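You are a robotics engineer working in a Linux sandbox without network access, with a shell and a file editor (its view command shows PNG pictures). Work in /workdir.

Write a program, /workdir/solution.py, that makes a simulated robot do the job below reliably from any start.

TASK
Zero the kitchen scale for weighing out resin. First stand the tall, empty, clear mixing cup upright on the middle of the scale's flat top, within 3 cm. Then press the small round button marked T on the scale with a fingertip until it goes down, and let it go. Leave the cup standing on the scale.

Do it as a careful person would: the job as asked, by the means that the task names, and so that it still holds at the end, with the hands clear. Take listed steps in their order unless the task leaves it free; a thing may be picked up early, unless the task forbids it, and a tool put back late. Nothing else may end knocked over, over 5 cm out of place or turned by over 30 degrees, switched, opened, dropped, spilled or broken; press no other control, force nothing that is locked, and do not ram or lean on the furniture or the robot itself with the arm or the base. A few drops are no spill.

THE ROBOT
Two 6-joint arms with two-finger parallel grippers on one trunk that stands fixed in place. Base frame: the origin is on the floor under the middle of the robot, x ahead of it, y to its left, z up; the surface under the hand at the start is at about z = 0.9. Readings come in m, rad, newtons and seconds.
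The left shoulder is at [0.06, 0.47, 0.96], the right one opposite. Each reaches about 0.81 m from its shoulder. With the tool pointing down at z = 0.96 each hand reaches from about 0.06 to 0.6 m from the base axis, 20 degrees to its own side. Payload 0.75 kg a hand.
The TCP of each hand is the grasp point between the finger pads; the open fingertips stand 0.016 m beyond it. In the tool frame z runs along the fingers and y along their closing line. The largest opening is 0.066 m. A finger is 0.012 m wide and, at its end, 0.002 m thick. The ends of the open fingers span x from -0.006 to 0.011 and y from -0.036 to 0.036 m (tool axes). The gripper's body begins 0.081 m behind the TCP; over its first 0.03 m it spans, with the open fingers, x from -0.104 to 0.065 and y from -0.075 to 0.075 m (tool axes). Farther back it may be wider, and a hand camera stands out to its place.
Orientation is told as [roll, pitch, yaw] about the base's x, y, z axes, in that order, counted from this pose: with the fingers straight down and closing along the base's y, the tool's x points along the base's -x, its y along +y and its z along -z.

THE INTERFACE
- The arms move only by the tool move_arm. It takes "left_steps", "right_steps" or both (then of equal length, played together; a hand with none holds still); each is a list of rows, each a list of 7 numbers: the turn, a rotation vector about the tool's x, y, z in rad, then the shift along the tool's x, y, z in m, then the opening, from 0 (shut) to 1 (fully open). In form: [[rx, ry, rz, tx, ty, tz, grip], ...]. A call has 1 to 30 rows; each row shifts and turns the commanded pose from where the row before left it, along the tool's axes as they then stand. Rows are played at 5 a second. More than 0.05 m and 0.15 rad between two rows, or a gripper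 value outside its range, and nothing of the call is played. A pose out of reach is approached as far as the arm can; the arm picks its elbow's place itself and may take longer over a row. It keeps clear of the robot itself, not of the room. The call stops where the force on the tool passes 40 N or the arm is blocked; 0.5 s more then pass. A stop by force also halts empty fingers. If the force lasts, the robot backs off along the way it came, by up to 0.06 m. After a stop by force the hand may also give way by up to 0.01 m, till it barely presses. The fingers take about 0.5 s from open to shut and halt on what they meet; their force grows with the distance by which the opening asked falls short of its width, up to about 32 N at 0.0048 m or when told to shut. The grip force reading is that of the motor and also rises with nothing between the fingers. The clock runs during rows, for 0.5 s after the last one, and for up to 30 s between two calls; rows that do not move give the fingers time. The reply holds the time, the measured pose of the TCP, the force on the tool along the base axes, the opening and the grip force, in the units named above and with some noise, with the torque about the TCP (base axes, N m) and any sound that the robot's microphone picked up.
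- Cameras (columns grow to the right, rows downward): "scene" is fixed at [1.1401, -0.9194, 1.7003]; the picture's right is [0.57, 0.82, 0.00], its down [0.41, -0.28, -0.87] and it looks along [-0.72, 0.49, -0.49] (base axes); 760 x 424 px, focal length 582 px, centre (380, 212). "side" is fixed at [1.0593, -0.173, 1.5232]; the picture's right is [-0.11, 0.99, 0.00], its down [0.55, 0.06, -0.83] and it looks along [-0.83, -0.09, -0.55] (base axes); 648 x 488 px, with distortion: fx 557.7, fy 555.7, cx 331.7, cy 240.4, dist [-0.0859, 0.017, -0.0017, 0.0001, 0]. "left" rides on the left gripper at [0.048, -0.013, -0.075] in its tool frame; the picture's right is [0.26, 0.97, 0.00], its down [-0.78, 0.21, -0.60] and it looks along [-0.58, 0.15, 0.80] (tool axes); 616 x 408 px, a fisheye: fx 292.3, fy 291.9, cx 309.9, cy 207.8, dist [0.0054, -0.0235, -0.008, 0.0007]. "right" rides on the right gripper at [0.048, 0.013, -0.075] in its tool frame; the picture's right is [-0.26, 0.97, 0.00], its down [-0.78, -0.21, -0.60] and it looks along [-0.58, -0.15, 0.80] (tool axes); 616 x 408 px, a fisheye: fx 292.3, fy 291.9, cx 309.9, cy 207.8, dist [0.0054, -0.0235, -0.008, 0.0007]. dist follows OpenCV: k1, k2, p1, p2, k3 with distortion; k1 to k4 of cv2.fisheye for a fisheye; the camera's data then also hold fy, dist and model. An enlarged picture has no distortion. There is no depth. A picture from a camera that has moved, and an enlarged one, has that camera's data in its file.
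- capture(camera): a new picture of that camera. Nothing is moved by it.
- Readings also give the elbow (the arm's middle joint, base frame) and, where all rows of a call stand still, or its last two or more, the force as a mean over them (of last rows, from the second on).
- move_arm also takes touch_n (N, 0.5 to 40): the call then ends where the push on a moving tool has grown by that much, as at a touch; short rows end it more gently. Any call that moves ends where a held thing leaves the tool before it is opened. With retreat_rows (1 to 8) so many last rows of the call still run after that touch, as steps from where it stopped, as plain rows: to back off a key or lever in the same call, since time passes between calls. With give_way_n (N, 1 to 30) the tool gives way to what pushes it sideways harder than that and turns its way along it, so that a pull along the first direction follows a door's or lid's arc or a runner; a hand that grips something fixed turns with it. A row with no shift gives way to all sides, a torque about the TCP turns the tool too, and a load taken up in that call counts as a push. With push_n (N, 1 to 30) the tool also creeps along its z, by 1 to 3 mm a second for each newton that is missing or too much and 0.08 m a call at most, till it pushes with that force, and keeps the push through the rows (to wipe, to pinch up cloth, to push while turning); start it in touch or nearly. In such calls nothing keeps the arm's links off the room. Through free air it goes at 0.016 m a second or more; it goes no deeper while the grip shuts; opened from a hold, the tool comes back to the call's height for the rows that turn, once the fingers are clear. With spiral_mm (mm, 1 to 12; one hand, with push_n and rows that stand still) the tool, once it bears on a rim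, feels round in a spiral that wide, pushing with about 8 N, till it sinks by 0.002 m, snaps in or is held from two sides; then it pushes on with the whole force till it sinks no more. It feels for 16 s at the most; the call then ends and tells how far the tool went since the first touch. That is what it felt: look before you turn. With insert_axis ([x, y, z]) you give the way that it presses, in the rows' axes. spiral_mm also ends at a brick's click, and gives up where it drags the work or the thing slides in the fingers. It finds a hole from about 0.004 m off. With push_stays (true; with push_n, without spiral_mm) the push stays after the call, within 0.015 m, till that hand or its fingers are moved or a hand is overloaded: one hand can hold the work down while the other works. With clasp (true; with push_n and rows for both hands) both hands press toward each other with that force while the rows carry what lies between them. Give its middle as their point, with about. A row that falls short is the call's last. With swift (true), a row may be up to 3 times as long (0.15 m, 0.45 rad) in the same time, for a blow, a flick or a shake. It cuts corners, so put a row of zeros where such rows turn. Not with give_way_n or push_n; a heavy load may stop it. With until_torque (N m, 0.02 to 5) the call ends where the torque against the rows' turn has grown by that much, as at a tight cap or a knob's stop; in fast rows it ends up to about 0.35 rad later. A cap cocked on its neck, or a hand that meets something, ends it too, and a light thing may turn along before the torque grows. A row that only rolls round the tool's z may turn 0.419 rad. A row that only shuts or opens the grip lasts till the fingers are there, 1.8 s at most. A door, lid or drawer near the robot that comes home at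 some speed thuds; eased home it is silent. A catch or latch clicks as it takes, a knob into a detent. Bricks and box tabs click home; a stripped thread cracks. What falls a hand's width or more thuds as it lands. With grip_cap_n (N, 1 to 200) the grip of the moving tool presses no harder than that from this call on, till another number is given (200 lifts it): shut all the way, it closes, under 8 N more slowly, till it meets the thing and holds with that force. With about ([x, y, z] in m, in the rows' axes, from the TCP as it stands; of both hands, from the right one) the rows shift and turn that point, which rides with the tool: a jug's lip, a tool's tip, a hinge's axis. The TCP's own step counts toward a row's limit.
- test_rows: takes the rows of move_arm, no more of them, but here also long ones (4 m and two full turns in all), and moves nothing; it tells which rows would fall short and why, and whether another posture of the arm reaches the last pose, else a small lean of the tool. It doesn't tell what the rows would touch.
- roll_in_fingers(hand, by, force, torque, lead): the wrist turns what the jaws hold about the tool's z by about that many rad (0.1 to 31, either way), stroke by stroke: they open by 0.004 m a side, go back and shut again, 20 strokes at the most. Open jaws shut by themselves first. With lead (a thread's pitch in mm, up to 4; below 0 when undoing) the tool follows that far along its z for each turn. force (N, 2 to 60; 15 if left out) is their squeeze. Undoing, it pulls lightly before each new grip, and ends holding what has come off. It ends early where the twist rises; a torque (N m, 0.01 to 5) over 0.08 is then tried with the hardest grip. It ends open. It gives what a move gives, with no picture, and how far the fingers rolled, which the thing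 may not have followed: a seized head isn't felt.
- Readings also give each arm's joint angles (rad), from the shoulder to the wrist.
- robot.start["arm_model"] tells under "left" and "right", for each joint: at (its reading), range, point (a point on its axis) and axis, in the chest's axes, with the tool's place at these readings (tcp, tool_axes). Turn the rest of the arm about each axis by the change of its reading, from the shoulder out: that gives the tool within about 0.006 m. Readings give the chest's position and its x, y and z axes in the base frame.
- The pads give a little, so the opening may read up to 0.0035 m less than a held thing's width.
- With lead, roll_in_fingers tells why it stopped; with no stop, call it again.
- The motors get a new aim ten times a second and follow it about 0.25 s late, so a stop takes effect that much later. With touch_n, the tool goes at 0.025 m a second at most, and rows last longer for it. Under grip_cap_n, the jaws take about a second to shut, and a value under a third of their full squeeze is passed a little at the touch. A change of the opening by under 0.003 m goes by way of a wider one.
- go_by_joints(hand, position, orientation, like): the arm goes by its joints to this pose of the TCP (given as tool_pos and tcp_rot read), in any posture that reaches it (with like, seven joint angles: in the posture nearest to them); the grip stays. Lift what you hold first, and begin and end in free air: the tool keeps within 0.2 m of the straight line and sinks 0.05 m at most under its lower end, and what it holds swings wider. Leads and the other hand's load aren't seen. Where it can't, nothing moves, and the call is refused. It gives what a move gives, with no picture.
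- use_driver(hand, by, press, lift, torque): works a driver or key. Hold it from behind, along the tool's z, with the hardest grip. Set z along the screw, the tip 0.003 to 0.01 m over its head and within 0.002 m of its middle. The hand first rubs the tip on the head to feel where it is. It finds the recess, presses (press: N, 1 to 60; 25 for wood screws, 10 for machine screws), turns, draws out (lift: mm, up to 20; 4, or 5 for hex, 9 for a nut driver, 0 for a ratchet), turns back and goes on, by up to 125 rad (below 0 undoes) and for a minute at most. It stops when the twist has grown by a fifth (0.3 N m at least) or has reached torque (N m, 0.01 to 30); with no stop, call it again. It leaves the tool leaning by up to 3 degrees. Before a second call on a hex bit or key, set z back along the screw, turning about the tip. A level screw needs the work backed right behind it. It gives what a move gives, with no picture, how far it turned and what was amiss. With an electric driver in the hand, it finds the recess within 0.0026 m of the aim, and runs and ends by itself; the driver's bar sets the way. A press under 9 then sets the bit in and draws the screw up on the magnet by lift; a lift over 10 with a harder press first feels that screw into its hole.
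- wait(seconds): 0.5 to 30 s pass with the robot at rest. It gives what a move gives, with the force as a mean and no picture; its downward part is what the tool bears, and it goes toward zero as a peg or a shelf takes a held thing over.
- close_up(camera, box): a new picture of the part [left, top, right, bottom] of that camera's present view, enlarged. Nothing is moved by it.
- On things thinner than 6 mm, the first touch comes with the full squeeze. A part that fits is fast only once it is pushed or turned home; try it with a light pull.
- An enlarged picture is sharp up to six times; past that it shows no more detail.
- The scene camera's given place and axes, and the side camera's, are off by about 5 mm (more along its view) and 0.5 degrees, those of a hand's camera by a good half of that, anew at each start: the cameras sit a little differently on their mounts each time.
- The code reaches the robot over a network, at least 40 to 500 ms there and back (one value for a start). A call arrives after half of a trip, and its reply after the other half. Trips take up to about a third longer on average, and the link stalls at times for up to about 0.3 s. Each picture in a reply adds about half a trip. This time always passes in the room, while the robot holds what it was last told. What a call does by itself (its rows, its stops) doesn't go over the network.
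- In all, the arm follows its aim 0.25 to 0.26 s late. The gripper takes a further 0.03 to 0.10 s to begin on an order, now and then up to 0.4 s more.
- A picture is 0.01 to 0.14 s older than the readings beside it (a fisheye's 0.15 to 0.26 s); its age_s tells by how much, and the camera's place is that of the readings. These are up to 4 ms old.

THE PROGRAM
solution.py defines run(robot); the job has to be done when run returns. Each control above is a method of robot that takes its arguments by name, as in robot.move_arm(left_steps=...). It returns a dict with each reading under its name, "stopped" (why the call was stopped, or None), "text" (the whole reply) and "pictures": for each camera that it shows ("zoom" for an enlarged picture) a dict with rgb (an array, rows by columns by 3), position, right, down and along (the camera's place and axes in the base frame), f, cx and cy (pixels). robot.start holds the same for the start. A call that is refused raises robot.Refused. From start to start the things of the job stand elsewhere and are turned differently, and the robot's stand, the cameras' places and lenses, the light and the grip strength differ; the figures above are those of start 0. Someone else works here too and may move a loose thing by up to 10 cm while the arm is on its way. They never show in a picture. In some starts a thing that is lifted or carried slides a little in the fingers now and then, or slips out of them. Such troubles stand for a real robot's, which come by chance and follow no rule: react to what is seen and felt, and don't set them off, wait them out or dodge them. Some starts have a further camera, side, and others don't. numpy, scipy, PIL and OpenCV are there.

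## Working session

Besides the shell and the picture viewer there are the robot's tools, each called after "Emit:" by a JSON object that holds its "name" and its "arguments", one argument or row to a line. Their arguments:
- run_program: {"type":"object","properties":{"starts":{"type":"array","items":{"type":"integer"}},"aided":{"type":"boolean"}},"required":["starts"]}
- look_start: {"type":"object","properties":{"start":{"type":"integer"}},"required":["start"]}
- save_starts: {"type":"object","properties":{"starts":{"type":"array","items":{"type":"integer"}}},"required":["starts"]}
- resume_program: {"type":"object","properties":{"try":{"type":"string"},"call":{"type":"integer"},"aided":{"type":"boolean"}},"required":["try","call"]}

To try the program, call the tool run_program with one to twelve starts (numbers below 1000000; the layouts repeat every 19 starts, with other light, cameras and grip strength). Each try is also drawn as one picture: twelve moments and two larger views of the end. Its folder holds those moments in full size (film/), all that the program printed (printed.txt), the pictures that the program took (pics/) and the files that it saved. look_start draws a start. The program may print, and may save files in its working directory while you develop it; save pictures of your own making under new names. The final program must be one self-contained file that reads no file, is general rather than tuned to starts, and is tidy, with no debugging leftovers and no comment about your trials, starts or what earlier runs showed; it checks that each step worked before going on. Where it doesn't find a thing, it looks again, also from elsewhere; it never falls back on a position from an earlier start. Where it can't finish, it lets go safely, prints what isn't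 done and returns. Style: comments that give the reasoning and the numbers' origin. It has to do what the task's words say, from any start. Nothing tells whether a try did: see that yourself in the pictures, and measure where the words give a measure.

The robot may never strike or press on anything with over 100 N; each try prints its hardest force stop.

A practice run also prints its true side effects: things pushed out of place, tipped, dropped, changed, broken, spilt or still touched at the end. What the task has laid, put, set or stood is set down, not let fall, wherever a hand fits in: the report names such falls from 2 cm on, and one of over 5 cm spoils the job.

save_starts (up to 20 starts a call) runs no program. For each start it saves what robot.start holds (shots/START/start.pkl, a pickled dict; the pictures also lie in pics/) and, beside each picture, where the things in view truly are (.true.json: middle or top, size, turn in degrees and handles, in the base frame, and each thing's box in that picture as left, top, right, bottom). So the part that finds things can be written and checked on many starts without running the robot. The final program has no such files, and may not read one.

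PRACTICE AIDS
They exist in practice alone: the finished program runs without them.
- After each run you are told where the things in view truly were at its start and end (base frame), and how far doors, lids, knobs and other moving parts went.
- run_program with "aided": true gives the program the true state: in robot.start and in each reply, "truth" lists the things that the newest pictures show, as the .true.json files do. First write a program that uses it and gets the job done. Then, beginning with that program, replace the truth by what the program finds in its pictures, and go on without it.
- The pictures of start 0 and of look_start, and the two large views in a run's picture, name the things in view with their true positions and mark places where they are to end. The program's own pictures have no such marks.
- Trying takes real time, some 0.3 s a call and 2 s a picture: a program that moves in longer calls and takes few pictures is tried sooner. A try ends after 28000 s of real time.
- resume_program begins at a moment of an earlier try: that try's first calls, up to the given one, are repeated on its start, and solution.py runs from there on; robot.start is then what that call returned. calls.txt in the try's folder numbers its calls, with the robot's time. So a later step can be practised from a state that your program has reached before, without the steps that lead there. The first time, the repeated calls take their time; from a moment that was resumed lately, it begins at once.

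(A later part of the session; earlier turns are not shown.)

View /workdir/dev/a1.png

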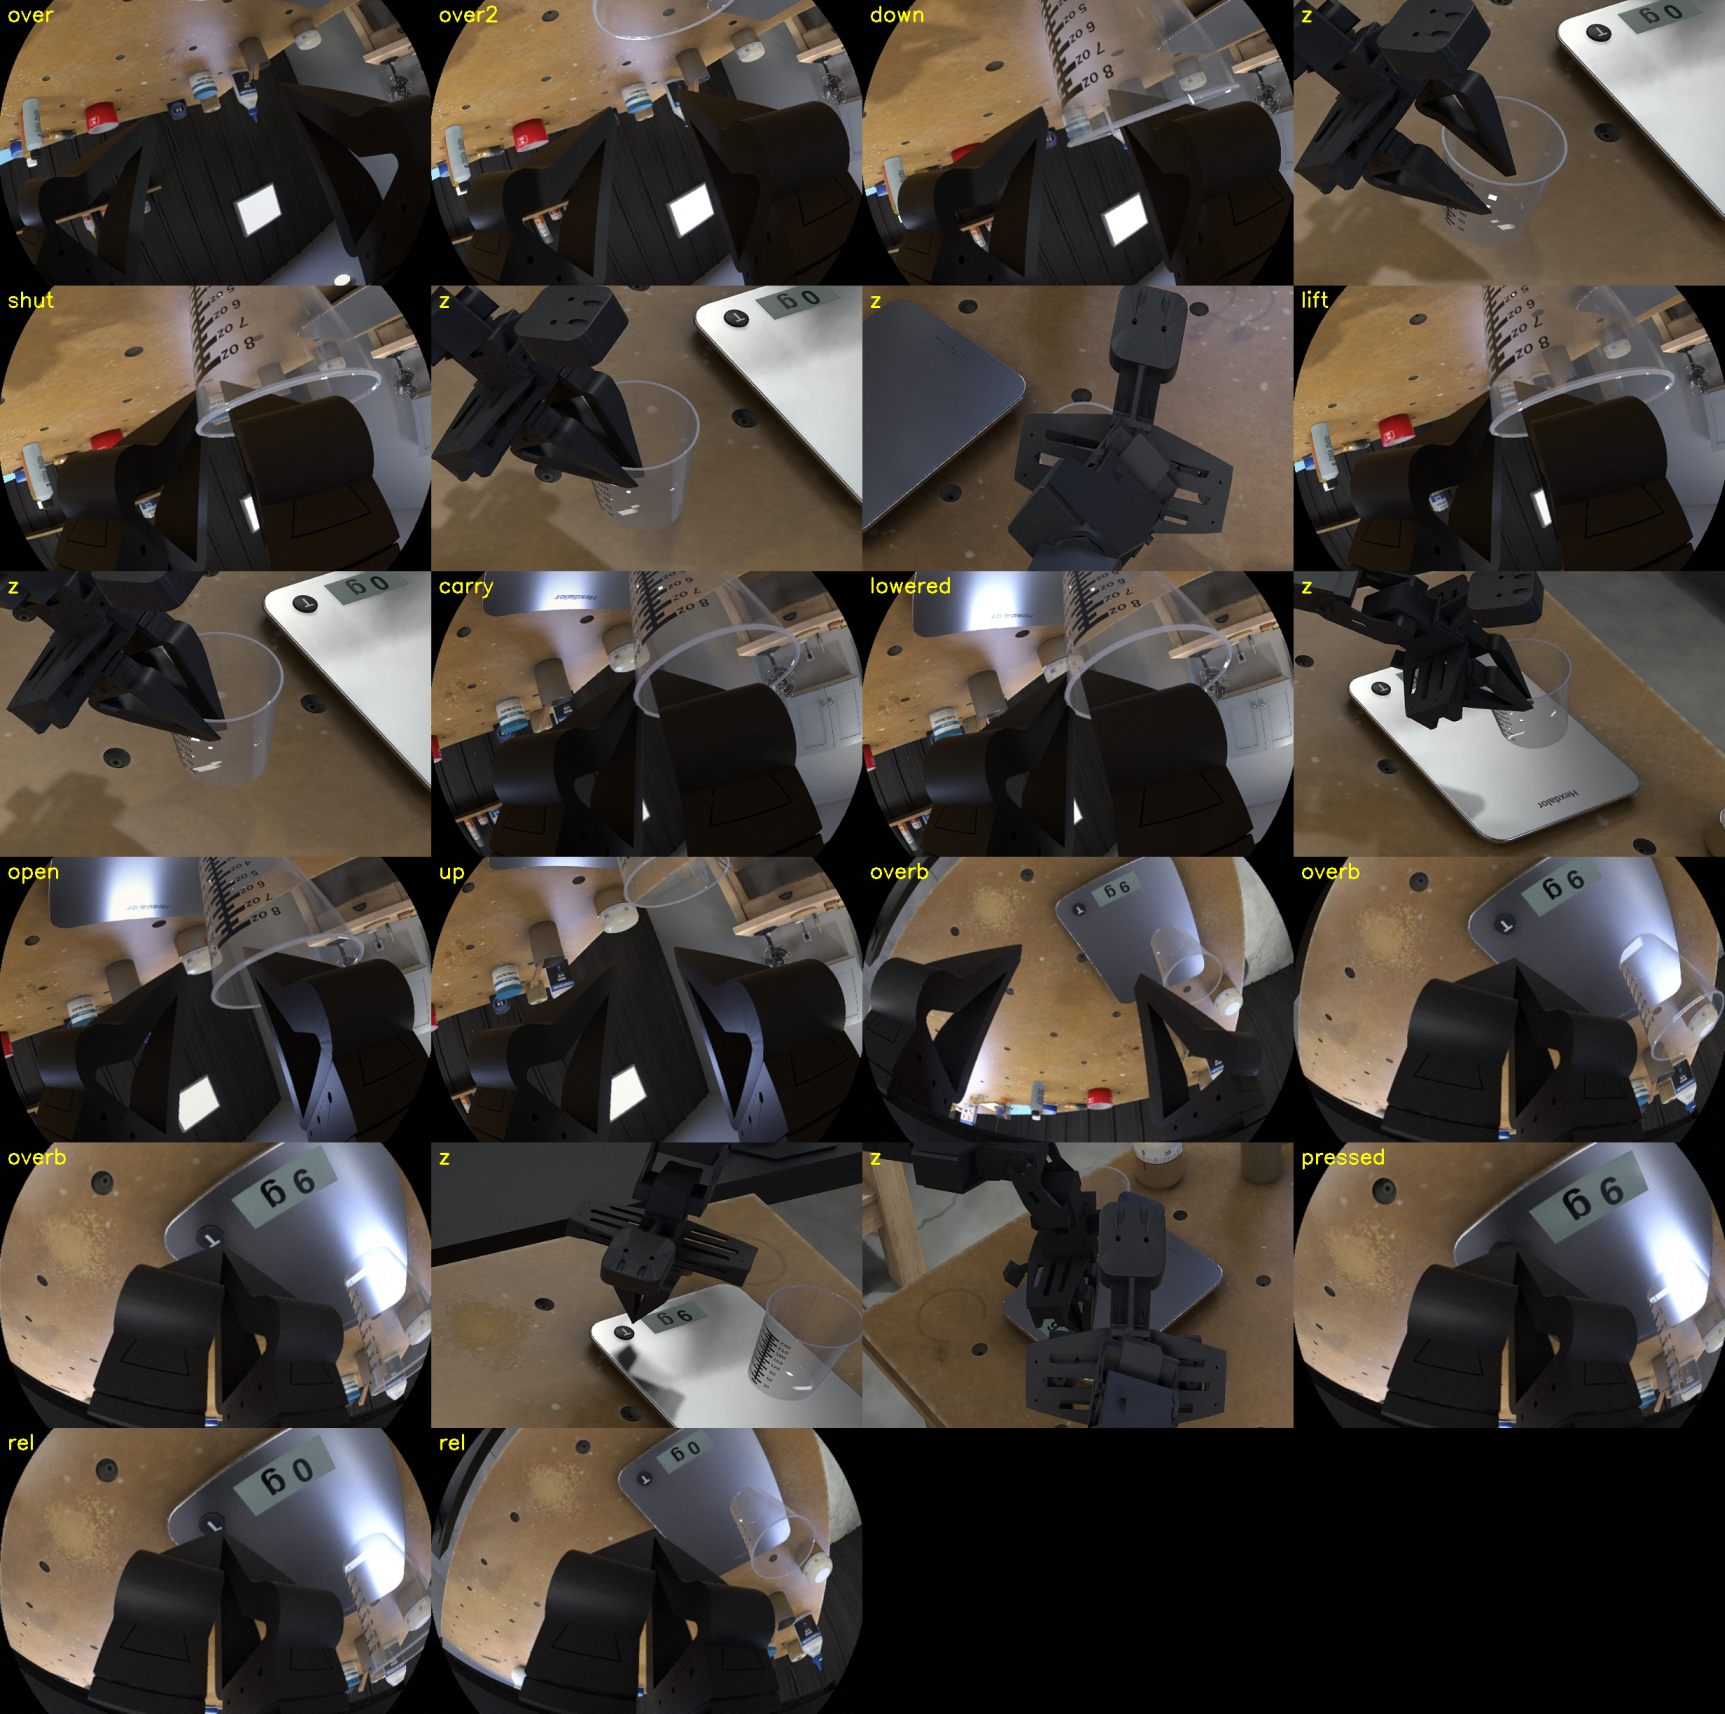

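```bash
cd /workdir/dev; cat > kin.py <<'E'
import numpy as np
from scipy.spatial.transform import Rotation as Rot
R0=np.diag([-1.,1,-1])
def pose(r,h): return np.array(r[h+'_tool_pos']), Rot.from_euler('xyz',r[h+'_tcp_rot']).as_matrix()@R0
class Kin:
    def __init__(s,st,h):
        m=st['arm_model'][h]; s.use=[0,1,3,4,5,6]; s.h=h
        c=np.array(st['chest position'])
        s.at=np.array(m['at'])[s.use]; s.pt=np.array(m['point'])[s.use]+c; s.ax=np.array(m['axis'])[s.use]; s.ax/=np.linalg.norm(s.ax,axis=1)[:,None]
        s.tcp=np.array(m['tcp'])+c; s.R=Rot.from_matrix(np.array(m['tool_axes']).T).as_matrix()
    def q(s,r): return np.array(r[s.h+'_joint angles'])[s.use]
    def fk(s,q):
        R=np.eye(3);t=np.zeros(3);A=[];P=[]
        for a,p,d in zip(s.ax,s.pt,q-s.at):
            A.append(R@a);P.append(R@p+t)
            Q=Rot.from_rotvec(a*d).as_matrix(); t=t+R@(p-Q@p); R=R@Q
        p=R@s.tcp+t; A=np.array(A)
        return p,R@s.R,np.vstack([np.cross(A,p-np.array(P)).T,A.T])
    def ik(s,p,R,q):
        q=q.copy()
        for i in range(50):
            a,B,J=s.fk(q); e=np.r_[p-a,Rot.from_matrix(R@B.T).as_rotvec()]
            if abs(e).max()<1e-6:break
            d=np.linalg.solve(J.T@J+1e-5*np.eye(6),J.T@e); q+=d*min(1,.3/abs(d).max())
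        return q
E
cat > ../solution.py <<E
$(cat kin.py)
E
cat >> ../solution.py <<'E'
import pickle
Z=np.array([0,0,1.])
SH={'left':np.array([.06,.47,.96]),'right':np.array([.06,-.47,.96])}
def rows(p,R,p1,R1,g,step=0.03,turn=0.12):
    rv=Rot.from_matrix(R.T@R1).as_rotvec()
    n=int(min(29,max(1,np.ceil(np.linalg.norm(p1-p)/step),np.ceil(np.linalg.norm(rv)/turn))))
    out=[]
    for i in range(n):
        Ri=R@Rot.from_rotvec(rv*i/n).as_matrix()
        out.append([*map(float,rv/n),*map(float,Ri.T@(p1-p)/n),g])
    return out+[[0,0,0,0,0,0,g]]
def ori(yaw,tilt,roll=0): return Rot.from_euler('z',yaw).as_matrix()@Rot.from_euler('x',roll).as_matrix()@Rot.from_euler('y',-tilt).as_matrix()@R0
def run(robot):
    np.set_printoptions(precision=1,suppress=True,linewidth=200)
    h='right'; K=Kin(robot.start,h); S={'r':robot.start,'c':pose(robot.start,h)}; log=[]
    def rep(name,r):
        p1,R1=S['c']; p,R=pose(r,h); q=K.q(r); qc=K.ik(p1,R1,q); qm=K.ik(p,R,q); J=K.fk(q)[2]
        tau=J.T@np.r_[r[h+'_force'],r[h+'_torque']]
        log.append((name,qc,qm,q,tau,r['time_s']))
        print(name,r['time_s'],'e',(p-p1)*1000,'dq',(qc-qm)*1000,'tau',tau,r['stopped'] or '')
    def go(p1,R1,name,step=.03,**k):
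        r=robot.move_arm(**{h+'_steps':rows(*S['c'],p1,R1,1,step)},**k); S['r']=r; S['c']=(p1,R1); rep(name,r)
    def at(p,t): return np.array(p),ori(np.arctan2(*(np.array(p)-SH[h])[1::-1]),np.radians(t))
    rep('start',robot.start)
    go(*at([.6,-.35,1.1],20),'go')
    for i in range(3): rep('wait',robot.wait(seconds=1))
    rep('wait',robot.wait(seconds=5))
    for z in [1.05,1.045,1.04,1.045,1.05,1.055,1.06,1.07,1.1]: go(*at([.6,-.35,z],20),f'z{z}',.01)
    for x in [.5,.4,.45,.62]: go(*at([x,-.35,1.1],20),f'x{x}',.02)
    q=K.ik(*S['c'],K.q(S['r']))
    for a in [.06,0,-.06,0,.01,0,-.01,0,.02,0,-.02,0]:
        go(*K.fk(q+a*np.array([1,-1,1,1,1,1]))[:2],f'q{a}',.01)
    go(*at([.55,-.35,.96],15),'low')
    go(*at([.55,-.35,.89],15),'touch',.003,touch_n=8); print(S['r'][h+'_tool_pos'],S['r'][h+'_force'])
    rep('wait',robot.wait(seconds=1))
    go(*at([.55,-.35,.95],15),'up',.01);print(S['r'][h+'_tool_pos'])
    pickle.dump(log,open('log.pkl','wb'))
    print('\n'*3000)
E
```

```text
(no output)
```

Emit:
{"name": "run_program", "arguments": {
  "starts": [0,2],
  "aided": true
}}

```text
start 0: the program ran to its end; ended at 71 s after 34 calls; force stops 0; side effects: none; picture: runs/004_start0/film.png
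truly, at the start (base frame, m): mixing cup middle [0.529, -0.157, 0.947], turned 123.0 degrees; kitchen scale pan top [0.38, 0.061, 0.918], turned -86.0 degrees; kitchen scale tare button middle [0.28, -0.001, 0.919], slid to -0.0 (shut 0.0, open 0.002); kitchen scale middle [0.362, 0.06, 0.909], turned -86.0 degrees; dial middle [0.542, 0.19, 0.948], turned to 0.0 degrees (shut 0.0, open 355.0); kitchen timer middle [0.542, 0.19, 0.917], turned -75.0 degrees
truly, at the end (base frame, m): mixing cup middle [0.529, -0.157, 0.947], turned 123.0 degrees; kitchen scale pan top [0.38, 0.061, 0.918], turned -86.0 degrees; kitchen scale tare button middle [0.28, -0.001, 0.919], slid to -0.0 (shut 0.0, open 0.002); kitchen scale middle [0.362, 0.06, 0.909], turned -86.0 degrees; tape drawer middle [0.463, -0.461, 0.746], slid to 0.0 (shut 0.0, open 0.33); resin bottle middle [0.872, -0.407, 0.96], turned -50.0 degrees; bottle cap middle [0.872, -0.407, 1.015], turned -50.0 degrees; dial middle [0.542, 0.19, 0.948], turned to 0.0 degrees (shut 0.0, open 355.0); kitchen timer middle [0.542, 0.19, 0.917], turned -75.0 degrees; cups drawer middle [0.464, -0.066, 0.746], slid to 0.0 (shut 0.0, open 0.33); hardener bottle middle [0.926, -0.446, 0.96], turned -50.0 degrees; bottle cap middle [0.926, -0.446, 1.015], turned -50.0 degrees
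truly, parts that move: kitchen scale tare button slides from 0 (shut) to 2 (open) mm: -0 at the start, -0 to -0 on the way, -0 at the end; dial turns from 0 (shut) to 355 (open) degrees: 0 at the start, 0 to 0 on the way, 0 at the end; tape drawer slides from 0 (shut) to 330 (open) mm: 0 at the start, 0 to 0 on the way, 0 at the end; cups drawer slides from 0 (shut) to 330 (open) mm: 0 at the start, 0 to 0 on the way, 0 at the end

start 2: the program ran to its end; ended at 62 s after 34 calls; force stops 0; side effects: none; picture: runs/004_start2/film.png
truly, at the start (base frame, m): mixing cup middle [0.52, -0.104, 0.947], turned -149.0 degrees; kitchen scale pan top [0.511, 0.111, 0.918], turned -86.0 degrees; kitchen scale tare button middle [0.411, 0.049, 0.919], slid to -0.0 (shut 0.0, open 0.002); kitchen scale middle [0.493, 0.11, 0.909], turned -86.0 degrees; tools drawer middle [0.463, -0.806, 0.746], slid to 0.0 (shut 0.0, open 0.33); dial middle [0.673, 0.24, 0.948], turned to 0.0 degrees (shut 0.0, open 355.0); kitchen timer middle [0.673, 0.24, 0.917], turned -75.0 degrees; cups drawer middle [0.464, -0.016, 0.746], slid to 0.0 (shut 0.0, open 0.33); putty plug middle [0.729, -0.845, 1.007], turned -90.0 degrees; vase middle [0.729, -0.845, 0.96], turned -90.0 degrees
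truly, at the end (base frame, m): mixing cup middle [0.52, -0.104, 0.947], turned -149.0 degrees; kitchen scale pan top [0.511, 0.111, 0.918], turned -86.0 degrees; kitchen scale tare button middle [0.411, 0.049, 0.919], slid to -0.0 (shut 0.0, open 0.002); tape drawer middle [0.463, -0.411, 0.746], slid to 0.0 (shut 0.0, open 0.33); kitchen scale middle [0.493, 0.11, 0.909], turned -86.0 degrees; resin bottle middle [0.872, -0.357, 0.96], turned -50.0 degrees; bottle cap middle [0.872, -0.357, 1.015], turned -50.0 degrees; hardener bottle middle [0.926, -0.396, 0.96], turned -50.0 degrees; bottle cap middle [0.926, -0.396, 1.015], turned -50.0 degrees; dial middle [0.673, 0.24, 0.948], turned to 0.0 degrees (shut 0.0, open 355.0); cups drawer middle [0.464, -0.016, 0.746], slid to 0.0 (shut 0.0, open 0.33); kitchen timer middle [0.673, 0.24, 0.917], turned -75.0 degrees
truly, parts that move: kitchen scale tare button slides from 0 (shut) to 2 (open) mm: -0 at the start, -0 to -0 on the way, -0 at the end; tools drawer slides from 0 (shut) to 330 (open) mm: 0 at the start, 0 to 0 on the way, 0 at the end; dial turns from 0 (shut) to 355 (open) degrees: 0 at the start, 0 to 0 on the way, 0 at the end; cups drawer slides from 0 (shut) to 330 (open) mm: 0 at the start, 0 to 0 on the way, 0 at the end; tape drawer slides from 0 (shut) to 330 (open) mm: 0 at the start, 0 to 0 on the way, 0 at the end
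```

```bash
cd /workdir/runs; cat 004*/printed.txt | grep . | sed 's/  */ /g'
```

```text
start 0.0 e [0. 0. 0.] dq [0. 0. 0. 0. 0. 0.] tau [-0.1 -0.4 0.1 -0.1 0.4 -0. ] 
go 4.3 e [-1.7 -0.9 -2.2] dq [-4. 1.6 -7.9 13.5 -4.8 -4.6] tau [-0.3 3.9 7.3 0. 5.9 -0.1] 
wait 6.3 e [-1.4 -0.6 -2. ] dq [ -4.5 2.9 -10.1 13.7 -0.9 -5.1] tau [-0.7 3.5 6.4 -0.1 5.1 -0. ] 
wait 8.2 e [-1.2 -0.5 -1.8] dq [-4.6 1.1 -6.4 13.7 -2.9 -5.1] tau [-0.6 2.4 5.3 -0.1 4.4 -0.1] 
wait 10.1 e [-0.9 -0.1 -1.9] dq [-5. -1. -3.2 13.2 -4. -3.6] tau [-0.7 2.3 4.4 -0.2 3.5 -0. ] 
wait 16.0 e [-0.7 0.2 -2.1] dq [-5.5 -2.2 -1.8 13.4 -4.1 -4.1] tau [ 0.1 1. 2.7 0.1 2.4 -0. ] 
z1.05 18.3 e [ 3.4 1. -22.4] dq [ -5.7 -46.2 10.5 15.1 -9.5 -5.6] tau [-0.4 -1.7 -6.7 -0.2 -5.3 -0. ] 
z1.045 19.6 e [ 2.7 0.6 -21.4] dq [ -5.2 -43.8 9.9 15. -11.2 -5.3] tau [ 0.3 -1.5 -6.9 0.1 -5.4 0. ] 
z1.04 20.9 e [ 3.8 0.3 -20.1] dq [ -4.4 -46.8 18.5 15.4 -13.9 -6.8] tau [ 0.7 -2.4 -7. 0.2 -5.1 -0. ] 
z1.045 22.3 e [ 2.5 -0.8 -25. ] dq [ -2.8 -44. -1. 14.9 -4.1 -5. ] tau [-0.2 4. 2.4 -0.1 0.1 0. ] 
z1.05 23.6 e [ 2.2 -1.1 -23.9] dq [ -2.6 -40. -4.4 15.4 -2.8 -6.6] tau [0.3 5. 4. 0.1 1. 0. ] 
z1.055 24.9 e [ 2.1 -1.1 -22.5] dq [ -2.6 -36.4 -6.2 15.3 -1.5 -6.3] tau [-0.6 4.5 4. -0.2 1.3 -0. ] 
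z1.06 26.3 e [ 1.3 -1. -23.1] dq [ -3.2 -32.4 -14.7 15.5 2. -6.7] tau [-0.2 4.4 3.8 -0.1 1.3 -0.1] 
z1.07 27.8 e [ 1. -1. -15.7] dq [ -3.3 -22.5 -8.8 15.4 -1.9 -6.1] tau [ 0.2 3.4 4.7 0.1 2.7 -0. ] 
z1.1 29.7 e [-0.7 -1.5 -2.8] dq [-3.4 -1.1 -5.7 16. -3.4 -6. ] tau [-0.5 3.9 7.5 -0.1 6. 0. ] 
x0.5 31.9 e [ 2.5 -2. -12.1] dq [ -1.4 -29.3 6.4 16.6 -16.2 -4.2] tau [-0.4 -1. -5.9 -0.3 -3.9 -0. ] 
x0.4 34.0 e [ 3.7 -1.9 -6.3] dq [ 2.3 -25.1 9.7 11.4 -11.7 -3. ] tau [-0.3 -0.7 -5.2 -0.1 -3.4 0. ] 
x0.45 35.7 e [-3.2 -1.7 -2.6] dq [ -4. 6.7 -14.3 11.9 -1.5 -1.7] tau [ 0.2 1.6 5.4 -0. 3.1 -0.1] 
x0.62 38.6 e [-0.7 1.6 -4.5] dq [ -7.2 1. -15.8 12.2 3.7 1. ] tau [0.4 3.4 5.8 0.2 5.9 0. ] 
q0.06 41.0 e [ 5.9 -2. -24.5] dq [ -0. -30.7 -24.8 17.9 13. 3.9] tau [-1.3 -3.3 -7.2 -0.4 -7.3 -0. ] 
q0 43.3 e [-0.7 1.4 -3.7] dq [-6. -3.1 -5.2 9.8 -2.8 1.9] tau [ 0.2 4.3 6.1 0.2 5.7 -0. ] 
q-0.06 45.6 e [ 0.6 3.4 -3.2] dq [ -8.6 -23.8 35.9 9.6 -20.7 -1.4] tau [ 0.7 -2.9 -2.3 0.2 -1.2 -0. ] 
q0 48.1 e [ 5.9 -1.7 -26.6] dq [ 0.6 -42.9 -6.1 12.9 2. 1.8] tau [-0.6 -2.7 -5.9 -0.3 -6.6 0. ] 
q0.01 49.4 e [ 5.4 -1.4 -24.8] dq [ -0.6 -32.9 -19.9 14.6 10.6 2.2] tau [-0.5 4.4 3.3 -0.3 1.3 -0. ] 
q0 50.8 e [ 1. 2.1 -10.7] dq [ -6.8 -19.8 3.4 10.4 -7.7 0.3] tau [0.5 4.5 5.1 0.3 4.1 0. ] 
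q-0.01 52.1 e [ 0.8 2.8 -8.6] dq [ -8.2 -20.5 11.6 10.9 -11. -4.3] tau [ 0.5 -3.1 -3.8 0.3 -3.2 0. ] 
q0 53.4 e [ 4.3 -0.8 -20.1] dq [ -1.4 -28.9 -11.3 12.5 5.2 -0.1] tau [ 0.1 -2.9 -5.5 -0.1 -5.8 0. ] 
q0.02 54.9 e [ 5.5 -2.5 -22.4] dq [ 1.2 -51.1 23.3 14.8 -18.2 5.9] tau [-0.8 5. 3.6 -0.4 1.4 -0.1] 
q0 56.5 e [-0.3 1.6 -2.2] dq [ -7. -28.2 48.5 12.2 -34.4 -1.3] tau [0.3 3.4 5.2 0.2 5.3 0. ] 
q-0.02 58.0 e [-0.7 3.2 -1.5] dq [ -9.5 -21.3 37.4 11.4 -26.5 1.7] tau [0.4 2.9 4.5 0.3 4.8 0. ] 
q0 59.6 e [ 5.6 0. -22.4] dq [ -3.3 -48.1 17.5 15.4 -9.5 -2.4] tau [-0.2 -2. -5.2 -0.2 -6.3 -0. ] 
low 61.9 e [ 1.4 -3.2 -17.4] dq [ 1.9 -40.2 9.6 14.1 -8.3 -8.8] tau [-0.3 -0.4 -5.8 -0.2 -3.9 -0. ] 
touch 66.2 e [-0.5 -3.5 28.6] dq [ 1.4 37.8 42.3 15.7 -84.8 -4.9] tau [ 0.1 1.1 2.6 0. 1.1 -0.1] stopped in row 17 (right hand): the force on the tool changed by as much as was asked; the commanded pose now lies on the row's line, as far along as the tool got
[0.5495, -0.3535, 0.9186] [-7.3, -1.7, -2.5]
wait 68.1 e [-1. -3.6 28.6] dq [ 1.1 37.1 44. 16.4 -89.9 -7.4] tau [-0.4 -0.3 -0.4 -0.1 -0.3 -0. ] 
up 70.5 e [-1.9 -3. 14.1] dq [ 0.8 -8.1 68.1 11.2 -104.8 -0.9] tau [ 0.2 4.6 3.1 -0. 0.1 -0. ] 
[0.5481, -0.353, 0.9641]
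start 0.0 e [0. 0. 0.] dq [0. 0. 0. 0. 0. 0.] tau [ 0.2 0.3 0.3 0.1 -0. 0. ] 
go 3.9 e [-1.1 0.5 -4.3] dq [ -4.5 8.2 -27.8 8.7 14.6 3.4] tau [-0.3 4.3 8.1 0. 6.3 -0.1] 
wait 5.5 e [-1. 0.6 -4. ] dq [ -5.4 6.9 -24.6 11. 12.7 2.4] tau [-0.1 3.8 7.1 0.1 5.5 -0. ] 
wait 7.2 e [-0.8 0.7 -3.8] dq [ -5.5 5.2 -21. 11.1 10.8 2.3] tau [-0.3 3. 6. -0. 4.8 -0. ] 
wait 8.9 e [-0.9 0.8 -3.7] dq [ -5.8 7.9 -25.9 11.1 14.9 2. ] tau [ 0.1 2.4 5.1 0.1 4.2 -0. ] 
wait 14.5 e [-0.7 1.1 -3.7] dq [ -6.3 6.4 -23.2 11.3 13.8 1.5] tau [ 0.2 0.9 3. 0.1 2.8 -0. ] 
z1.05 16.7 e [ 3.3 2.1 -19.6] dq [ -6.4 -43.4 14.3 11.4 -10.9 0.4] tau [ 0.2 -2.2 -7.6 0.1 -5.9 -0. ] 
z1.045 17.7 e [ 2.3 1.9 -19.7] dq [ -6.4 -41.2 10.6 11.4 -11.5 0.1] tau [-0.3 -2.2 -7.7 -0.1 -5.8 -0. ] 
z1.04 18.8 e [ 1.5 2. -19.7] dq [ -7. -36.7 2.9 11.7 -6.2 -0.8] tau [-0.1 -2. -7.6 0. -5.7 -0. ] 
z1.045 19.9 e [ 0.1 1.1 -23.5] dq [ -5.7 -34. -12.9 11. -0.1 1.7] tau [-0.7 4.9 3.8 -0.1 0.9 0. ] 
z1.05 21.0 e [ 0.6 1.6 -20.4] dq [ -6.7 -30.5 -9.7 11.8 0.2 -1.2] tau [0.1 4.5 4.2 0.1 1.5 0. ] 
z1.055 22.1 e [ 0.3 1.2 -19.3] dq [ -6.1 -26.5 -13.1 11.6 1.5 -0.3] tau [-0.1 4.9 4.7 -0. 1.8 -0. ] 
z1.06 23.1 e [ 0.2 1.3 -19.6] dq [ -6.3 -24.1 -18.3 11.6 5.3 -0.4] tau [ 0.5 4.5 4.7 0.2 2. -0. ] 
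z1.07 24.4 e [ -0.5 0.8 -17.1] dq [ -5.6 -14. -27.9 11.3 10.9 0.7] tau [0. 4. 5. 0. 2.6 0. ] 
z1.1 26.1 e [-1.2 0.6 -1.6] dq [-6.1 0.6 -5. 12.6 -2.7 -1.8] tau [0.4 4.2 7.9 0.2 6.3 0. ] 
x0.5 28.0 e [ 4.8 -0.5 -14.5] dq [ -3.2 -33.7 2.9 16.6 -2.3 -4.2] tau [-0.5 -1.2 -6.5 -0.3 -4.2 0. ] 
x0.4 29.8 e [ 3.3 2.7 -6.6] dq [-13.8 -28.2 11.6 18.5 -9.6 -13.4] tau [-0.3 -0.6 -5.2 -0.1 -3. 0. ] 
x0.45 31.3 e [-4.7 1.4 -1.7] dq [-15.9 9.4 -14.8 19.1 -1.8 -11.9] tau [-0.1 1.7 6. -0.1 3.2 0. ] 
x0.62 34.0 e [-1.6 3.4 0.1] dq [-11.6 1.6 -1.8 15. -2.8 2. ] tau [0.2 4.1 6.4 0.2 6.4 0. ] 
q0.06 36.1 e [ 6.1 0.8 -21.6] dq [ -5.9 -44.4 10.2 20.9 -4.3 -0.1] tau [-0.4 -3.8 -7.2 -0.2 -7.3 0. ] 
q0 38.1 e [-0.6 4. -2.3] dq [-12.6 -18.1 28. 16. -20. -3.3] tau [-0.2 3.7 5.7 0.1 5.9 -0. ] 
q-0.06 40.4 e [-1. 2.9 0.8] dq [ -9.8 -11.7 26.1 14.3 -18.4 1.4] tau [-0. 2.5 4. 0.1 4.5 -0. ] 
q0 42.5 e [ 5.8 0. -23.2] dq [ -3.8 -31.9 -17.1 17.1 14. 4.6] tau [-0.1 -1.7 -4.9 -0.1 -5.9 -0. ] 
q0.01 43.5 e [ 4.4 0. -21.7] dq [ -4.1 -33. -9. 16.6 2.9 5.8] tau [-0.9 3.9 2.6 -0.4 0.8 -0.1] 
q0 44.6 e [ 2.4 4.4 -17.5] dq [-12.2 -23.3 -13.4 16.4 5.5 -5.3] tau [ 0.3 -2.5 -4.8 0.2 -5. 0. ] 
q-0.01 45.9 e [ 1.3 2.5 -10.9] dq [ -8.3 -14.4 -8.3 13.3 1.8 0.3] tau [ 0.5 -3.1 -4.2 0.2 -3.9 -0. ] 
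q0 47.0 e [ 4. 0.4 -21.1] dq [ -7.6 -23. -26.2 24.2 14.1 -1.2] tau [ 0.1 -3.3 -6.6 -0.1 -7. 0. ] 
q0.02 48.3 e [ 4.6 -1.2 -24.8] dq [ -3.9 -31.9 -21.3 22.2 7.1 5.9] tau [-0.4 5.1 3.8 -0.2 1.6 0. ] 
q0 49.5 e [ -1. 3.2 -12.8] dq [ -9.5 -11. -18.7 10.5 -3.4 -3.2] tau [0.3 3.9 4.8 0.2 4.3 0. ] 
q-0.02 50.8 e [-2.4 1.7 -2.8] dq [ -7.3 3.2 -12.8 10.7 -4.7 3.1] tau [-0.1 3.3 5.9 0.2 6.3 0. ] 
q0 52.1 e [ 1. -2. -8.8] dq [ -2.9 -11.5 -5.9 19.2 -3.5 7.9] tau [-0.2 4.5 5.4 -0.1 4.5 -0. ] 
low 54.1 e [ 2.9 -3.8 -15.9] dq [ 2.5 -42. 17.3 17.5 -12.1 -1.9] tau [-0. -0.8 -6.5 -0.1 -4.4 -0. ] 
touch 58.4 e [ 1. -1. 29.1] dq [ -3.3 36.2 45.1 17.6 -78.2 -11.5] tau [-0.4 -0.6 -1.1 0.1 -0.8 0.1] stopped in row 18 (right hand): the force on the tool changed by as much as was asked; the commanded pose now lies on the row's line, as far along as the tool got
[0.551, -0.351, 0.9191] [2.3, -0.3, 0.3]
wait 60.0 e [-1.5 -1.6 29.2] dq [ -3.7 36.7 47.2 18.3 -94.8 -14.9] tau [ 0.3 1.2 2.2 0. 0.9 -0. ] 
up 62.1 e [-2.9 -2. 13.4] dq [ -3.3 -6.8 63.7 15.9 -102.9 -8.8] tau [-0.3 4.8 3.4 -0.2 0.3 -0.1] 
[0.5471, -0.352, 0.9634]
```

```bash
cd /workdir; python3 - <<'E'
s=open('solution.py').read()
i=s.index("    rep('start'")
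s=s[:i].replace("print(name,r['time_s'],'e',(p-p1)*1000,'dq',(qc-qm)*1000,'tau',tau,r['stopped'] or '')","print(name,r['time_s'],'e',(p-p1)*1000,'pitch',round(Rot.from_matrix(R1.T@R).as_rotvec()[1]*1000),'tau',tau[1:3],r['stopped'] or '')")+'''
    def raw(rs,name,**k):
        r=robot.move_arm(right_steps=rs,**k); S['r']=r; rep(name,r)
    P=lambda z,x=.58: at([x,-.35,z],25)
    go(*P(1.05),'go')
    for st in (.002,.005,.015):
        go(*P(1.0),f'down{st}',st); go(*P(1.05),f'up{st}',st)
    go(*P(1.0),'down',.015)
    raw([[0]*6+[1]]*15,'still15')
    raw([[0,0,0,0,0,.0003*(-1)**i,1] for i in range(16)],'tinyz')
    raw([[0,0,0,0,.002*(-1)**i,0,1] for i in range(16)],'y2mm')
    raw([[0,0,.03*(-1)**i,0,0,0,1] for i in range(16)],'roll')
    raw([[0,0,0,0,0,.003*(-1)**(i//2),1] for i in range(16)],'z6mm')
    go(*P(1.05),'up',.015)
    raw([[0]*6+[1]]*15,'still15')
    raw([[0,0,0,0,0,.0003*(-1)**i,1] for i in range(16)],'tinyz')
    raw([[0,0,0,0,.002*(-1)**i,0,1] for i in range(16)],'y2mm')
    for z in np.arange(1.044,1.0,-.006): go(*P(z),f'z{z:.3f}',.002)
    for z in np.arange(1.008,1.051,.006): go(*P(z),f'z{z:.3f}',.002)
    go(*P(1.0),'down touch',.005,touch_n=30); go(*P(1.05),'up touch',.005,touch_n=30)
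    print('\\n'*3000)
'''
open('solution.py','w').write(s)
E
```

```text
(no output)
```

Emit:
{"name": "run_program", "arguments": {
  "starts": [0],
  "aided": true
}}

```text
start 0: the program ran to its end; ended at 102 s after 35 calls; force stops 0; side effects: none; picture: runs/005_start0/film.png
truly, at the start (base frame, m): mixing cup middle [0.529, -0.157, 0.947], turned 123.0 degrees; kitchen scale pan top [0.38, 0.061, 0.918], turned -86.0 degrees; kitchen scale tare button middle [0.28, -0.001, 0.919], slid to -0.0 (shut 0.0, open 0.002); kitchen scale middle [0.362, 0.06, 0.909], turned -86.0 degrees; dial middle [0.542, 0.19, 0.948], turned to 0.0 degrees (shut 0.0, open 355.0); kitchen timer middle [0.542, 0.19, 0.917], turned -75.0 degrees
truly, at the end (base frame, m): mixing cup middle [0.529, -0.157, 0.947], turned 123.0 degrees; kitchen scale pan top [0.38, 0.061, 0.918], turned -86.0 degrees; kitchen scale tare button middle [0.28, -0.001, 0.919], slid to -0.0 (shut 0.0, open 0.002); kitchen scale middle [0.362, 0.06, 0.909], turned -86.0 degrees; bottle cap middle [0.872, -0.407, 1.015], turned -50.0 degrees; resin bottle middle [0.872, -0.407, 0.96], turned -50.0 degrees; tape drawer middle [0.463, -0.461, 0.746], slid to 0.0 (shut 0.0, open 0.33); dial middle [0.542, 0.19, 0.948], turned to 0.0 degrees (shut 0.0, open 355.0); kitchen timer middle [0.542, 0.19, 0.917], turned -75.0 degrees; bottle cap middle [0.926, -0.446, 1.015], turned -50.0 degrees; hardener bottle middle [0.926, -0.446, 0.96], turned -50.0 degrees; cups drawer middle [0.464, -0.066, 0.746], slid to 0.0 (shut 0.0, open 0.33)
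truly, parts that move: kitchen scale tare button slides from 0 (shut) to 2 (open) mm: -0 at the start, -0 to -0 on the way, -0 at the end; dial turns from 0 (shut) to 355 (open) degrees: 0 at the start, 0 to 0 on the way, 0 at the end; tape drawer slides from 0 (shut) to 330 (open) mm: 0 at the start, 0 to 0 on the way, 0 at the end; cups drawer slides from 0 (shut) to 330 (open) mm: 0 at the start, 0 to 0 on the way, 0 at the end
```

```bash
cd /workdir/runs; cat 005*/printed.txt | grep . | sed 's/  */ /g'
```

```text
go 4.2 e [-4.5 -2.3 -3. ] pitch 17 tau [1.8 6.1] 
down0.002 10.5 e [ 0.1 -1.1 3.2] pitch 3 tau [-2.5 -1.1] 
up0.002 16.8 e [-0.2 -0.9 -9.7] pitch 20 tau [2.9 5.6] 
down0.005 20.1 e [ 0.8 -0.7 2.4] pitch 1 tau [-3. -3.2] 
up0.005 23.4 e [ -0.7 -1. -12.6] pitch 26 tau [3.1 4.8] 
down0.015 25.3 e [-0.7 -0.7 -1. ] pitch 8 tau [-2.2 -2.4] 
up0.015 27.2 e [ -1.1 -0.3 -13.2] pitch 28 tau [3.2 4.8] 
down 29.1 e [-0.4 -0.2 -0.7] pitch 6 tau [-2.3 -2.6] 
still15 33.0 e [-0.6 -0.4 -1.5] pitch 8 tau [-1.7 -1.5] 
tinyz 37.2 e [-0.5 -0.4 -2. ] pitch 8 tau [-0.2 1.5] 
y2mm 41.3 e [-0.4 -0.3 -2.7] pitch 10 tau [-0.6 0.3] 
roll 45.4 e [-0.7 -1.2 -3.6] pitch 12 tau [-1. -0.1] 
z6mm 49.7 e [ 0.3 -1. -6.9] pitch 14 tau [-0.7 -1.8] 
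up 51.7 e [ 1.1 -0.7 -15. ] pitch 31 tau [3.1 4.3] 
still15 55.6 e [ 1.2 -0.6 -13.2] pitch 28 tau [2.3 2.8] 
tinyz 59.8 e [ 1. -0.6 -12.5] pitch 28 tau [0.8 0.2] 
y2mm 63.9 e [ 0.8 1.2 -12. ] pitch 28 tau [-1.1 -3.2] 
z1.044 65.8 e [ 1.6 1.2 -8.1] pitch 21 tau [-2.1 -4.4] 
z1.038 67.8 e [ 2.2 -0.1 -7.8] pitch 21 tau [-2.4 -4.5] 
z1.032 69.7 e [ 1.8 0. -6.8] pitch 19 tau [-1.6 -3.8] 
z1.026 71.6 e [ 2.2 -0.2 -6.1] pitch 15 tau [-2.6 -4.1] 
z1.020 73.5 e [ 2.7 0.2 -4.5] pitch 12 tau [-2.5 -3.8] 
z1.014 75.5 e [ 2. 0. -3.9] pitch 12 tau [-1.7 -2. ] 
z1.008 77.4 e [ 2.5 0. -1.3] pitch 7 tau [-2.7 -3.2] 
z1.002 79.3 e [ 2. -0.1 -0.6] pitch 7 tau [-2.5 -2.4] 
z1.008 81.2 e [ 0.2 -0.6 -7.5] pitch 17 tau [2.1 5.1] 
z1.014 83.1 e [ -0.1 -0.4 -10.6] pitch 22 tau [2.1 4.8] 
z1.020 85.1 e [ 0.1 -0.4 -11.5] pitch 24 tau [3.1 4.9] 
z1.026 87.0 e [ -0.3 -0.6 -13.9] pitch 28 tau [3.4 4.7] 
z1.032 88.9 e [ -0.5 -0.8 -14.9] pitch 31 tau [3.6 4.5] 
z1.038 90.8 e [ 0.1 -0.6 -14. ] pitch 31 tau [3.4 4.6] 
z1.044 92.8 e [ 0.7 -0.6 -13.8] pitch 28 tau [3.3 4.8] 
z1.050 94.7 e [ -0.2 -0.6 -16.6] pitch 33 tau [3.7 4.6] 
down touch 98.0 e [ 1.7 -0.2 0.1] pitch 8 tau [-2.7 -3.2] 
up touch 101.3 e [ 0.2 -0.4 -15.1] pitch 29 tau [3.6 4.8] 
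```

```bash
cd /workdir; python3 - <<'E'
s=open('solution.py').read()
i=s.index("def run(")
s=s[:i]+'''def run(robot):
    rng=np.random.default_rng(int(robot.start['left_tool_pos'][0]*1e4)); log=[('start',robot.start)]; J=[]
    T={t['name']:t for t in robot.start['truth']}; cup=np.array(T['mixing cup']['centre']); cup[2]=.995; sc=np.array(T['kitchen scale']['centre']); b=np.array(T['kitchen scale tare button']['handles'][0])
    for h,sg in (('right',-1),('left',1)):
        K=Kin(robot.start,h); S={}
        def at(p,t): return np.array(p),ori(np.arctan2(*(np.array(p)-SH[h])[1::-1]),np.radians(t))
        def rec(r): S['r']=r; J.append((h,K.ik(*S['c'],K.q(r)),K.ik(*pose(r,h),K.q(r)),K.q(r),S['c'],pose(r,h),r['stopped']))
        def go(p1,R1,step=.03,g=1):
            r=robot.move_arm(**{h+'_steps':rows(*S['c'],p1,R1,g,step)}); S['c']=(p1,R1); rec(r)
        def cap(n): r=robot.capture(camera=h); r['read']=S['r']; log.append((n,r))
        S['c']=home=at([.4,sg*.42,1.14],0)
        r=robot.go_by_joints(hand=h,position=list(map(float,S['c'][0])),orientation=list(map(float,Rot.from_matrix(S['c'][1]@R0).as_euler('xyz'))),like=robot.start[h+'_joint angles']); rec(r)
        for i in range(14):
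            p,R=at([rng.uniform(.42,.58),sg*rng.uniform(.33,.45),rng.uniform(1.03,1.08)],rng.uniform(25,40))
            go(p,R@Rot.from_rotvec(rng.normal(0,.05,3)).as_matrix(),rng.choice([.01,.03]))
        if h=='right':
            p,R=at(cup,30); go(p-R[:,2]*.16-R[:,0]*-.02,R); cap('cup far')
            go(p-R[:,2]*.08-R[:,1]*.02,R); cap('cup near')
            go(p-R[:,2]*.06-R[:,1]*.034,R); cap('cup near')
            go(p-R[:,2]*.16-R[:,0]*-.02,R)
        else:
            p,R=at(sc,5); go(p-R[:,2]*.2+R[:,0]*.07,R); cap('scale')
            p,R=at(b,10); go(p-R[:,2]*.2+R[:,0]*.05,R); cap('btn far')
            go(p-R[:,2]*.07,R,g=0); cap('btn near')
            go(p-R[:,2]*.2+R[:,0]*.05,R,g=0); cap('btn far')
        go(*home)
    pickle.dump((log,J),open('log.pkl','wb'))
'''
open('solution.py','w').write(s)
E
```

```text
(no output)
```

Emit:
{"name": "run_program", "arguments": {
  "starts": [23,31,43],
  "aided": true
}}

```text
start 23: the program ran to its end; ended at 79 s after 47 calls; force stops 0; side effects: none; picture: runs/006_start23/film.png
truly, at the start (base frame, m): mixing cup middle [0.426, -0.14, 0.947], turned -90.0 degrees; kitchen scale pan top [0.364, 0.061, 0.918], turned -86.0 degrees; kitchen scale tare button middle [0.264, -0.001, 0.919], slid to -0.0 (shut 0.0, open 0.002); kitchen scale middle [0.346, 0.06, 0.909], turned -86.0 degrees; dial middle [0.526, 0.19, 0.948], turned to 0.0 degrees (shut 0.0, open 355.0); kitchen timer middle [0.526, 0.19, 0.917], turned -75.0 degrees; cups drawer middle [0.464, -0.066, 0.746], slid to 0.0 (shut 0.0, open 0.33)
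truly, at the end (base frame, m): mixing cup middle [0.426, -0.14, 0.947], turned -90.0 degrees; kitchen scale pan top [0.364, 0.061, 0.918], turned -86.0 degrees; kitchen scale tare button middle [0.264, -0.001, 0.919], slid to -0.0 (shut 0.0, open 0.002); dial middle [0.526, 0.19, 0.948], turned to 0.0 degrees (shut 0.0, open 355.0); kitchen timer middle [0.526, 0.19, 0.917], turned -75.0 degrees; kitchen scale middle [0.346, 0.06, 0.909], turned -86.0 degrees
truly, parts that move: kitchen scale tare button slides from 0 (shut) to 2 (open) mm: -0 at the start, -0 to -0 on the way, -0 at the end; dial turns from 0 (shut) to 355 (open) degrees: 0 at the start, 0 to 0 on the way, 0 at the end; cups drawer slides from 0 (shut) to 330 (open) mm: 0 at the start, 0 to 0 on the way, 0 at the end; tape drawer slides from 0 (shut) to 330 (open) mm: 0 at the start, 0 to 0 on the way, 0 at the end

start 31: the program ran to its end; ended at 79 s after 47 calls; force stops 0; side effects: none; picture: runs/006_start31/film.png
truly, at the start (base frame, m): mixing cup middle [0.55, -0.092, 0.947], turned 112.0 degrees; kitchen scale pan top [0.521, 0.111, 0.918], turned -86.0 degrees; kitchen scale tare button middle [0.421, 0.049, 0.919], slid to -0.0 (shut 0.0, open 0.002); kitchen scale middle [0.503, 0.11, 0.909], turned -86.0 degrees; dial middle [0.683, 0.24, 0.948], turned to 0.0 degrees (shut 0.0, open 355.0); kitchen timer middle [0.683, 0.24, 0.917], turned -75.0 degrees; cups drawer middle [0.464, -0.016, 0.746], slid to 0.0 (shut 0.0, open 0.33)
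truly, at the end (base frame, m): mixing cup middle [0.55, -0.092, 0.947], turned 112.0 degrees; kitchen scale pan top [0.521, 0.111, 0.918], turned -86.0 degrees; kitchen scale tare button middle [0.421, 0.049, 0.919], slid to -0.0 (shut 0.0, open 0.002); dial middle [0.683, 0.24, 0.948], turned to 0.0 degrees (shut 0.0, open 355.0); kitchen scale middle [0.503, 0.11, 0.909], turned -86.0 degrees; kitchen timer middle [0.683, 0.24, 0.917], turned -75.0 degrees
truly, parts that move: kitchen scale tare button slides from 0 (shut) to 2 (open) mm: -0 at the start, -0 to -0 on the way, -0 at the end; dial turns from 0 (shut) to 355 (open) degrees: 0 at the start, 0 to 0 on the way, 0 at the end; cups drawer slides from 0 (shut) to 330 (open) mm: 0 at the start, 0 to 0 on the way, 0 at the end; tape drawer slides from 0 (shut) to 330 (open) mm: 0 at the start, 0 to 0 on the way, 0 at the end

start 43: the program ran to its end; ended at 87 s after 47 calls; force stops 0; side effects: none; picture: runs/006_start43/film.png
truly, at the start (base frame, m): mixing cup middle [0.501, -0.04, 0.947], turned -90.0 degrees; kitchen scale pan top [0.439, 0.161, 0.918], turned -86.0 degrees; kitchen scale tare button middle [0.339, 0.099, 0.919], slid to -0.0 (shut 0.0, open 0.002); kitchen scale middle [0.421, 0.16, 0.909], turned -86.0 degrees; dial middle [0.601, 0.29, 0.948], turned to 0.0 degrees (shut 0.0, open 355.0); kitchen timer middle [0.601, 0.29, 0.917], turned -75.0 degrees; tools drawer middle [0.513, -0.756, 0.746], slid to 0.0 (shut 0.0, open 0.33); cups drawer middle [0.514, 0.034, 0.746], slid to 0.0 (shut 0.0, open 0.33); putty plug middle [0.779, -0.795, 1.007], turned -90.0 degrees; vase middle [0.779, -0.795, 0.96], turned -90.0 degrees
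truly, at the end (base frame, m): mixing cup middle [0.501, -0.04, 0.947], turned -90.0 degrees; kitchen scale pan top [0.439, 0.161, 0.918], turned -86.0 degrees; kitchen scale tare button middle [0.339, 0.099, 0.919], slid to -0.0 (shut 0.0, open 0.002); dial middle [0.601, 0.29, 0.948], turned to 0.0 degrees (shut 0.0, open 355.0); kitchen timer middle [0.601, 0.29, 0.917], turned -75.0 degrees; kitchen scale middle [0.421, 0.16, 0.909], turned -86.0 degrees; tape drawer middle [0.513, -0.361, 0.746], slid to 0.0 (shut 0.0, open 0.33)
truly, parts that move: kitchen scale tare button slides from 0 (shut) to 2 (open) mm: -0 at the start, -0 to -0 on the way, -0 at the end; dial turns from 0 (shut) to 355 (open) degrees: 0 at the start, 0 to 0 on the way, 0 at the end; tools drawer slides from 0 (shut) to 330 (open) mm: 0 at the start, 0 to 0 on the way, 0 at the end; cups drawer slides from 0 (shut) to 330 (open) mm: 0 at the start, 0 to 0 on the way, 0 at the end; tape drawer slides from 0 (shut) to 330 (open) mm: 0 at the start, 0 to 0 on the way, 0 at the end
```

Emit:
{"name": "save_starts", "arguments": {
  "starts": [19,20,21,22,23,24,25,26,27,28,29,30,31,32,33,34,35,36,37,38]
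}}

```text
shots/19: start.pkl, pics/000_scene.true.json, pics/000_right.true.json, pics/000_left.true.json, pics/000_side.true.json
shots/20: start.pkl, pics/000_scene.true.json, pics/000_right.true.json, pics/000_left.true.json, pics/000_side.true.json
shots/21: start.pkl, pics/000_scene.true.json, pics/000_right.true.json, pics/000_left.true.json, pics/000_side.true.json
shots/22: start.pkl, pics/000_scene.true.json, pics/000_right.true.json, pics/000_left.true.json, pics/000_side.true.json
shots/23: start.pkl, pics/000_scene.true.json, pics/000_right.true.json, pics/000_left.true.json, pics/000_side.true.json
shots/24: start.pkl, pics/000_scene.true.json, pics/000_right.true.json, pics/000_left.true.json, pics/000_side.true.json
shots/25: start.pkl, pics/000_scene.true.json, pics/000_right.true.json, pics/000_left.true.json, pics/000_side.true.json
shots/26: start.pkl, pics/000_scene.true.json, pics/000_right.true.json, pics/000_left.true.json, pics/000_side.true.json
shots/27: start.pkl, pics/000_scene.true.json, pics/000_right.true.json, pics/000_left.true.json, pics/000_side.true.json
shots/28: start.pkl, pics/000_scene.true.json, pics/000_right.true.json, pics/000_left.true.json, pics/000_side.true.json
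shots/29: start.pkl, pics/000_scene.true.json, pics/000_right.true.json, pics/000_left.true.json, pics/000_side.true.json
shots/30: start.pkl, pics/000_scene.true.json, pics/000_right.true.json, pics/000_left.true.json, pics/000_side.true.json
shots/31: start.pkl, pics/000_scene.true.json, pics/000_right.true.json, pics/000_left.true.json, pics/000_side.true.json
shots/32: start.pkl, pics/000_scene.true.json, pics/000_right.true.json, pics/000_left.true.json, pics/000_side.true.json
shots/33: start.pkl, pics/000_scene.true.json, pics/000_right.true.json, pics/000_left.true.json, pics/000_side.true.json
shots/34: start.pkl, pics/000_scene.true.json, pics/000_right.true.json, pics/000_left.true.json, pics/000_side.true.json
shots/35: start.pkl, pics/000_scene.true.json, pics/000_right.true.json, pics/000_left.true.json, pics/000_side.true.json
shots/36: start.pkl, pics/000_scene.true.json, pics/000_right.true.json, pics/000_left.true.json, pics/000_side.true.json
shots/37: start.pkl, pics/000_scene.true.json, pics/000_right.true.json, pics/000_left.true.json, pics/000_side.true.json
shots/38: start.pkl, pics/000_scene.true.json, pics/000_right.true.json, pics/000_left.true.json, pics/000_side.true.json
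```

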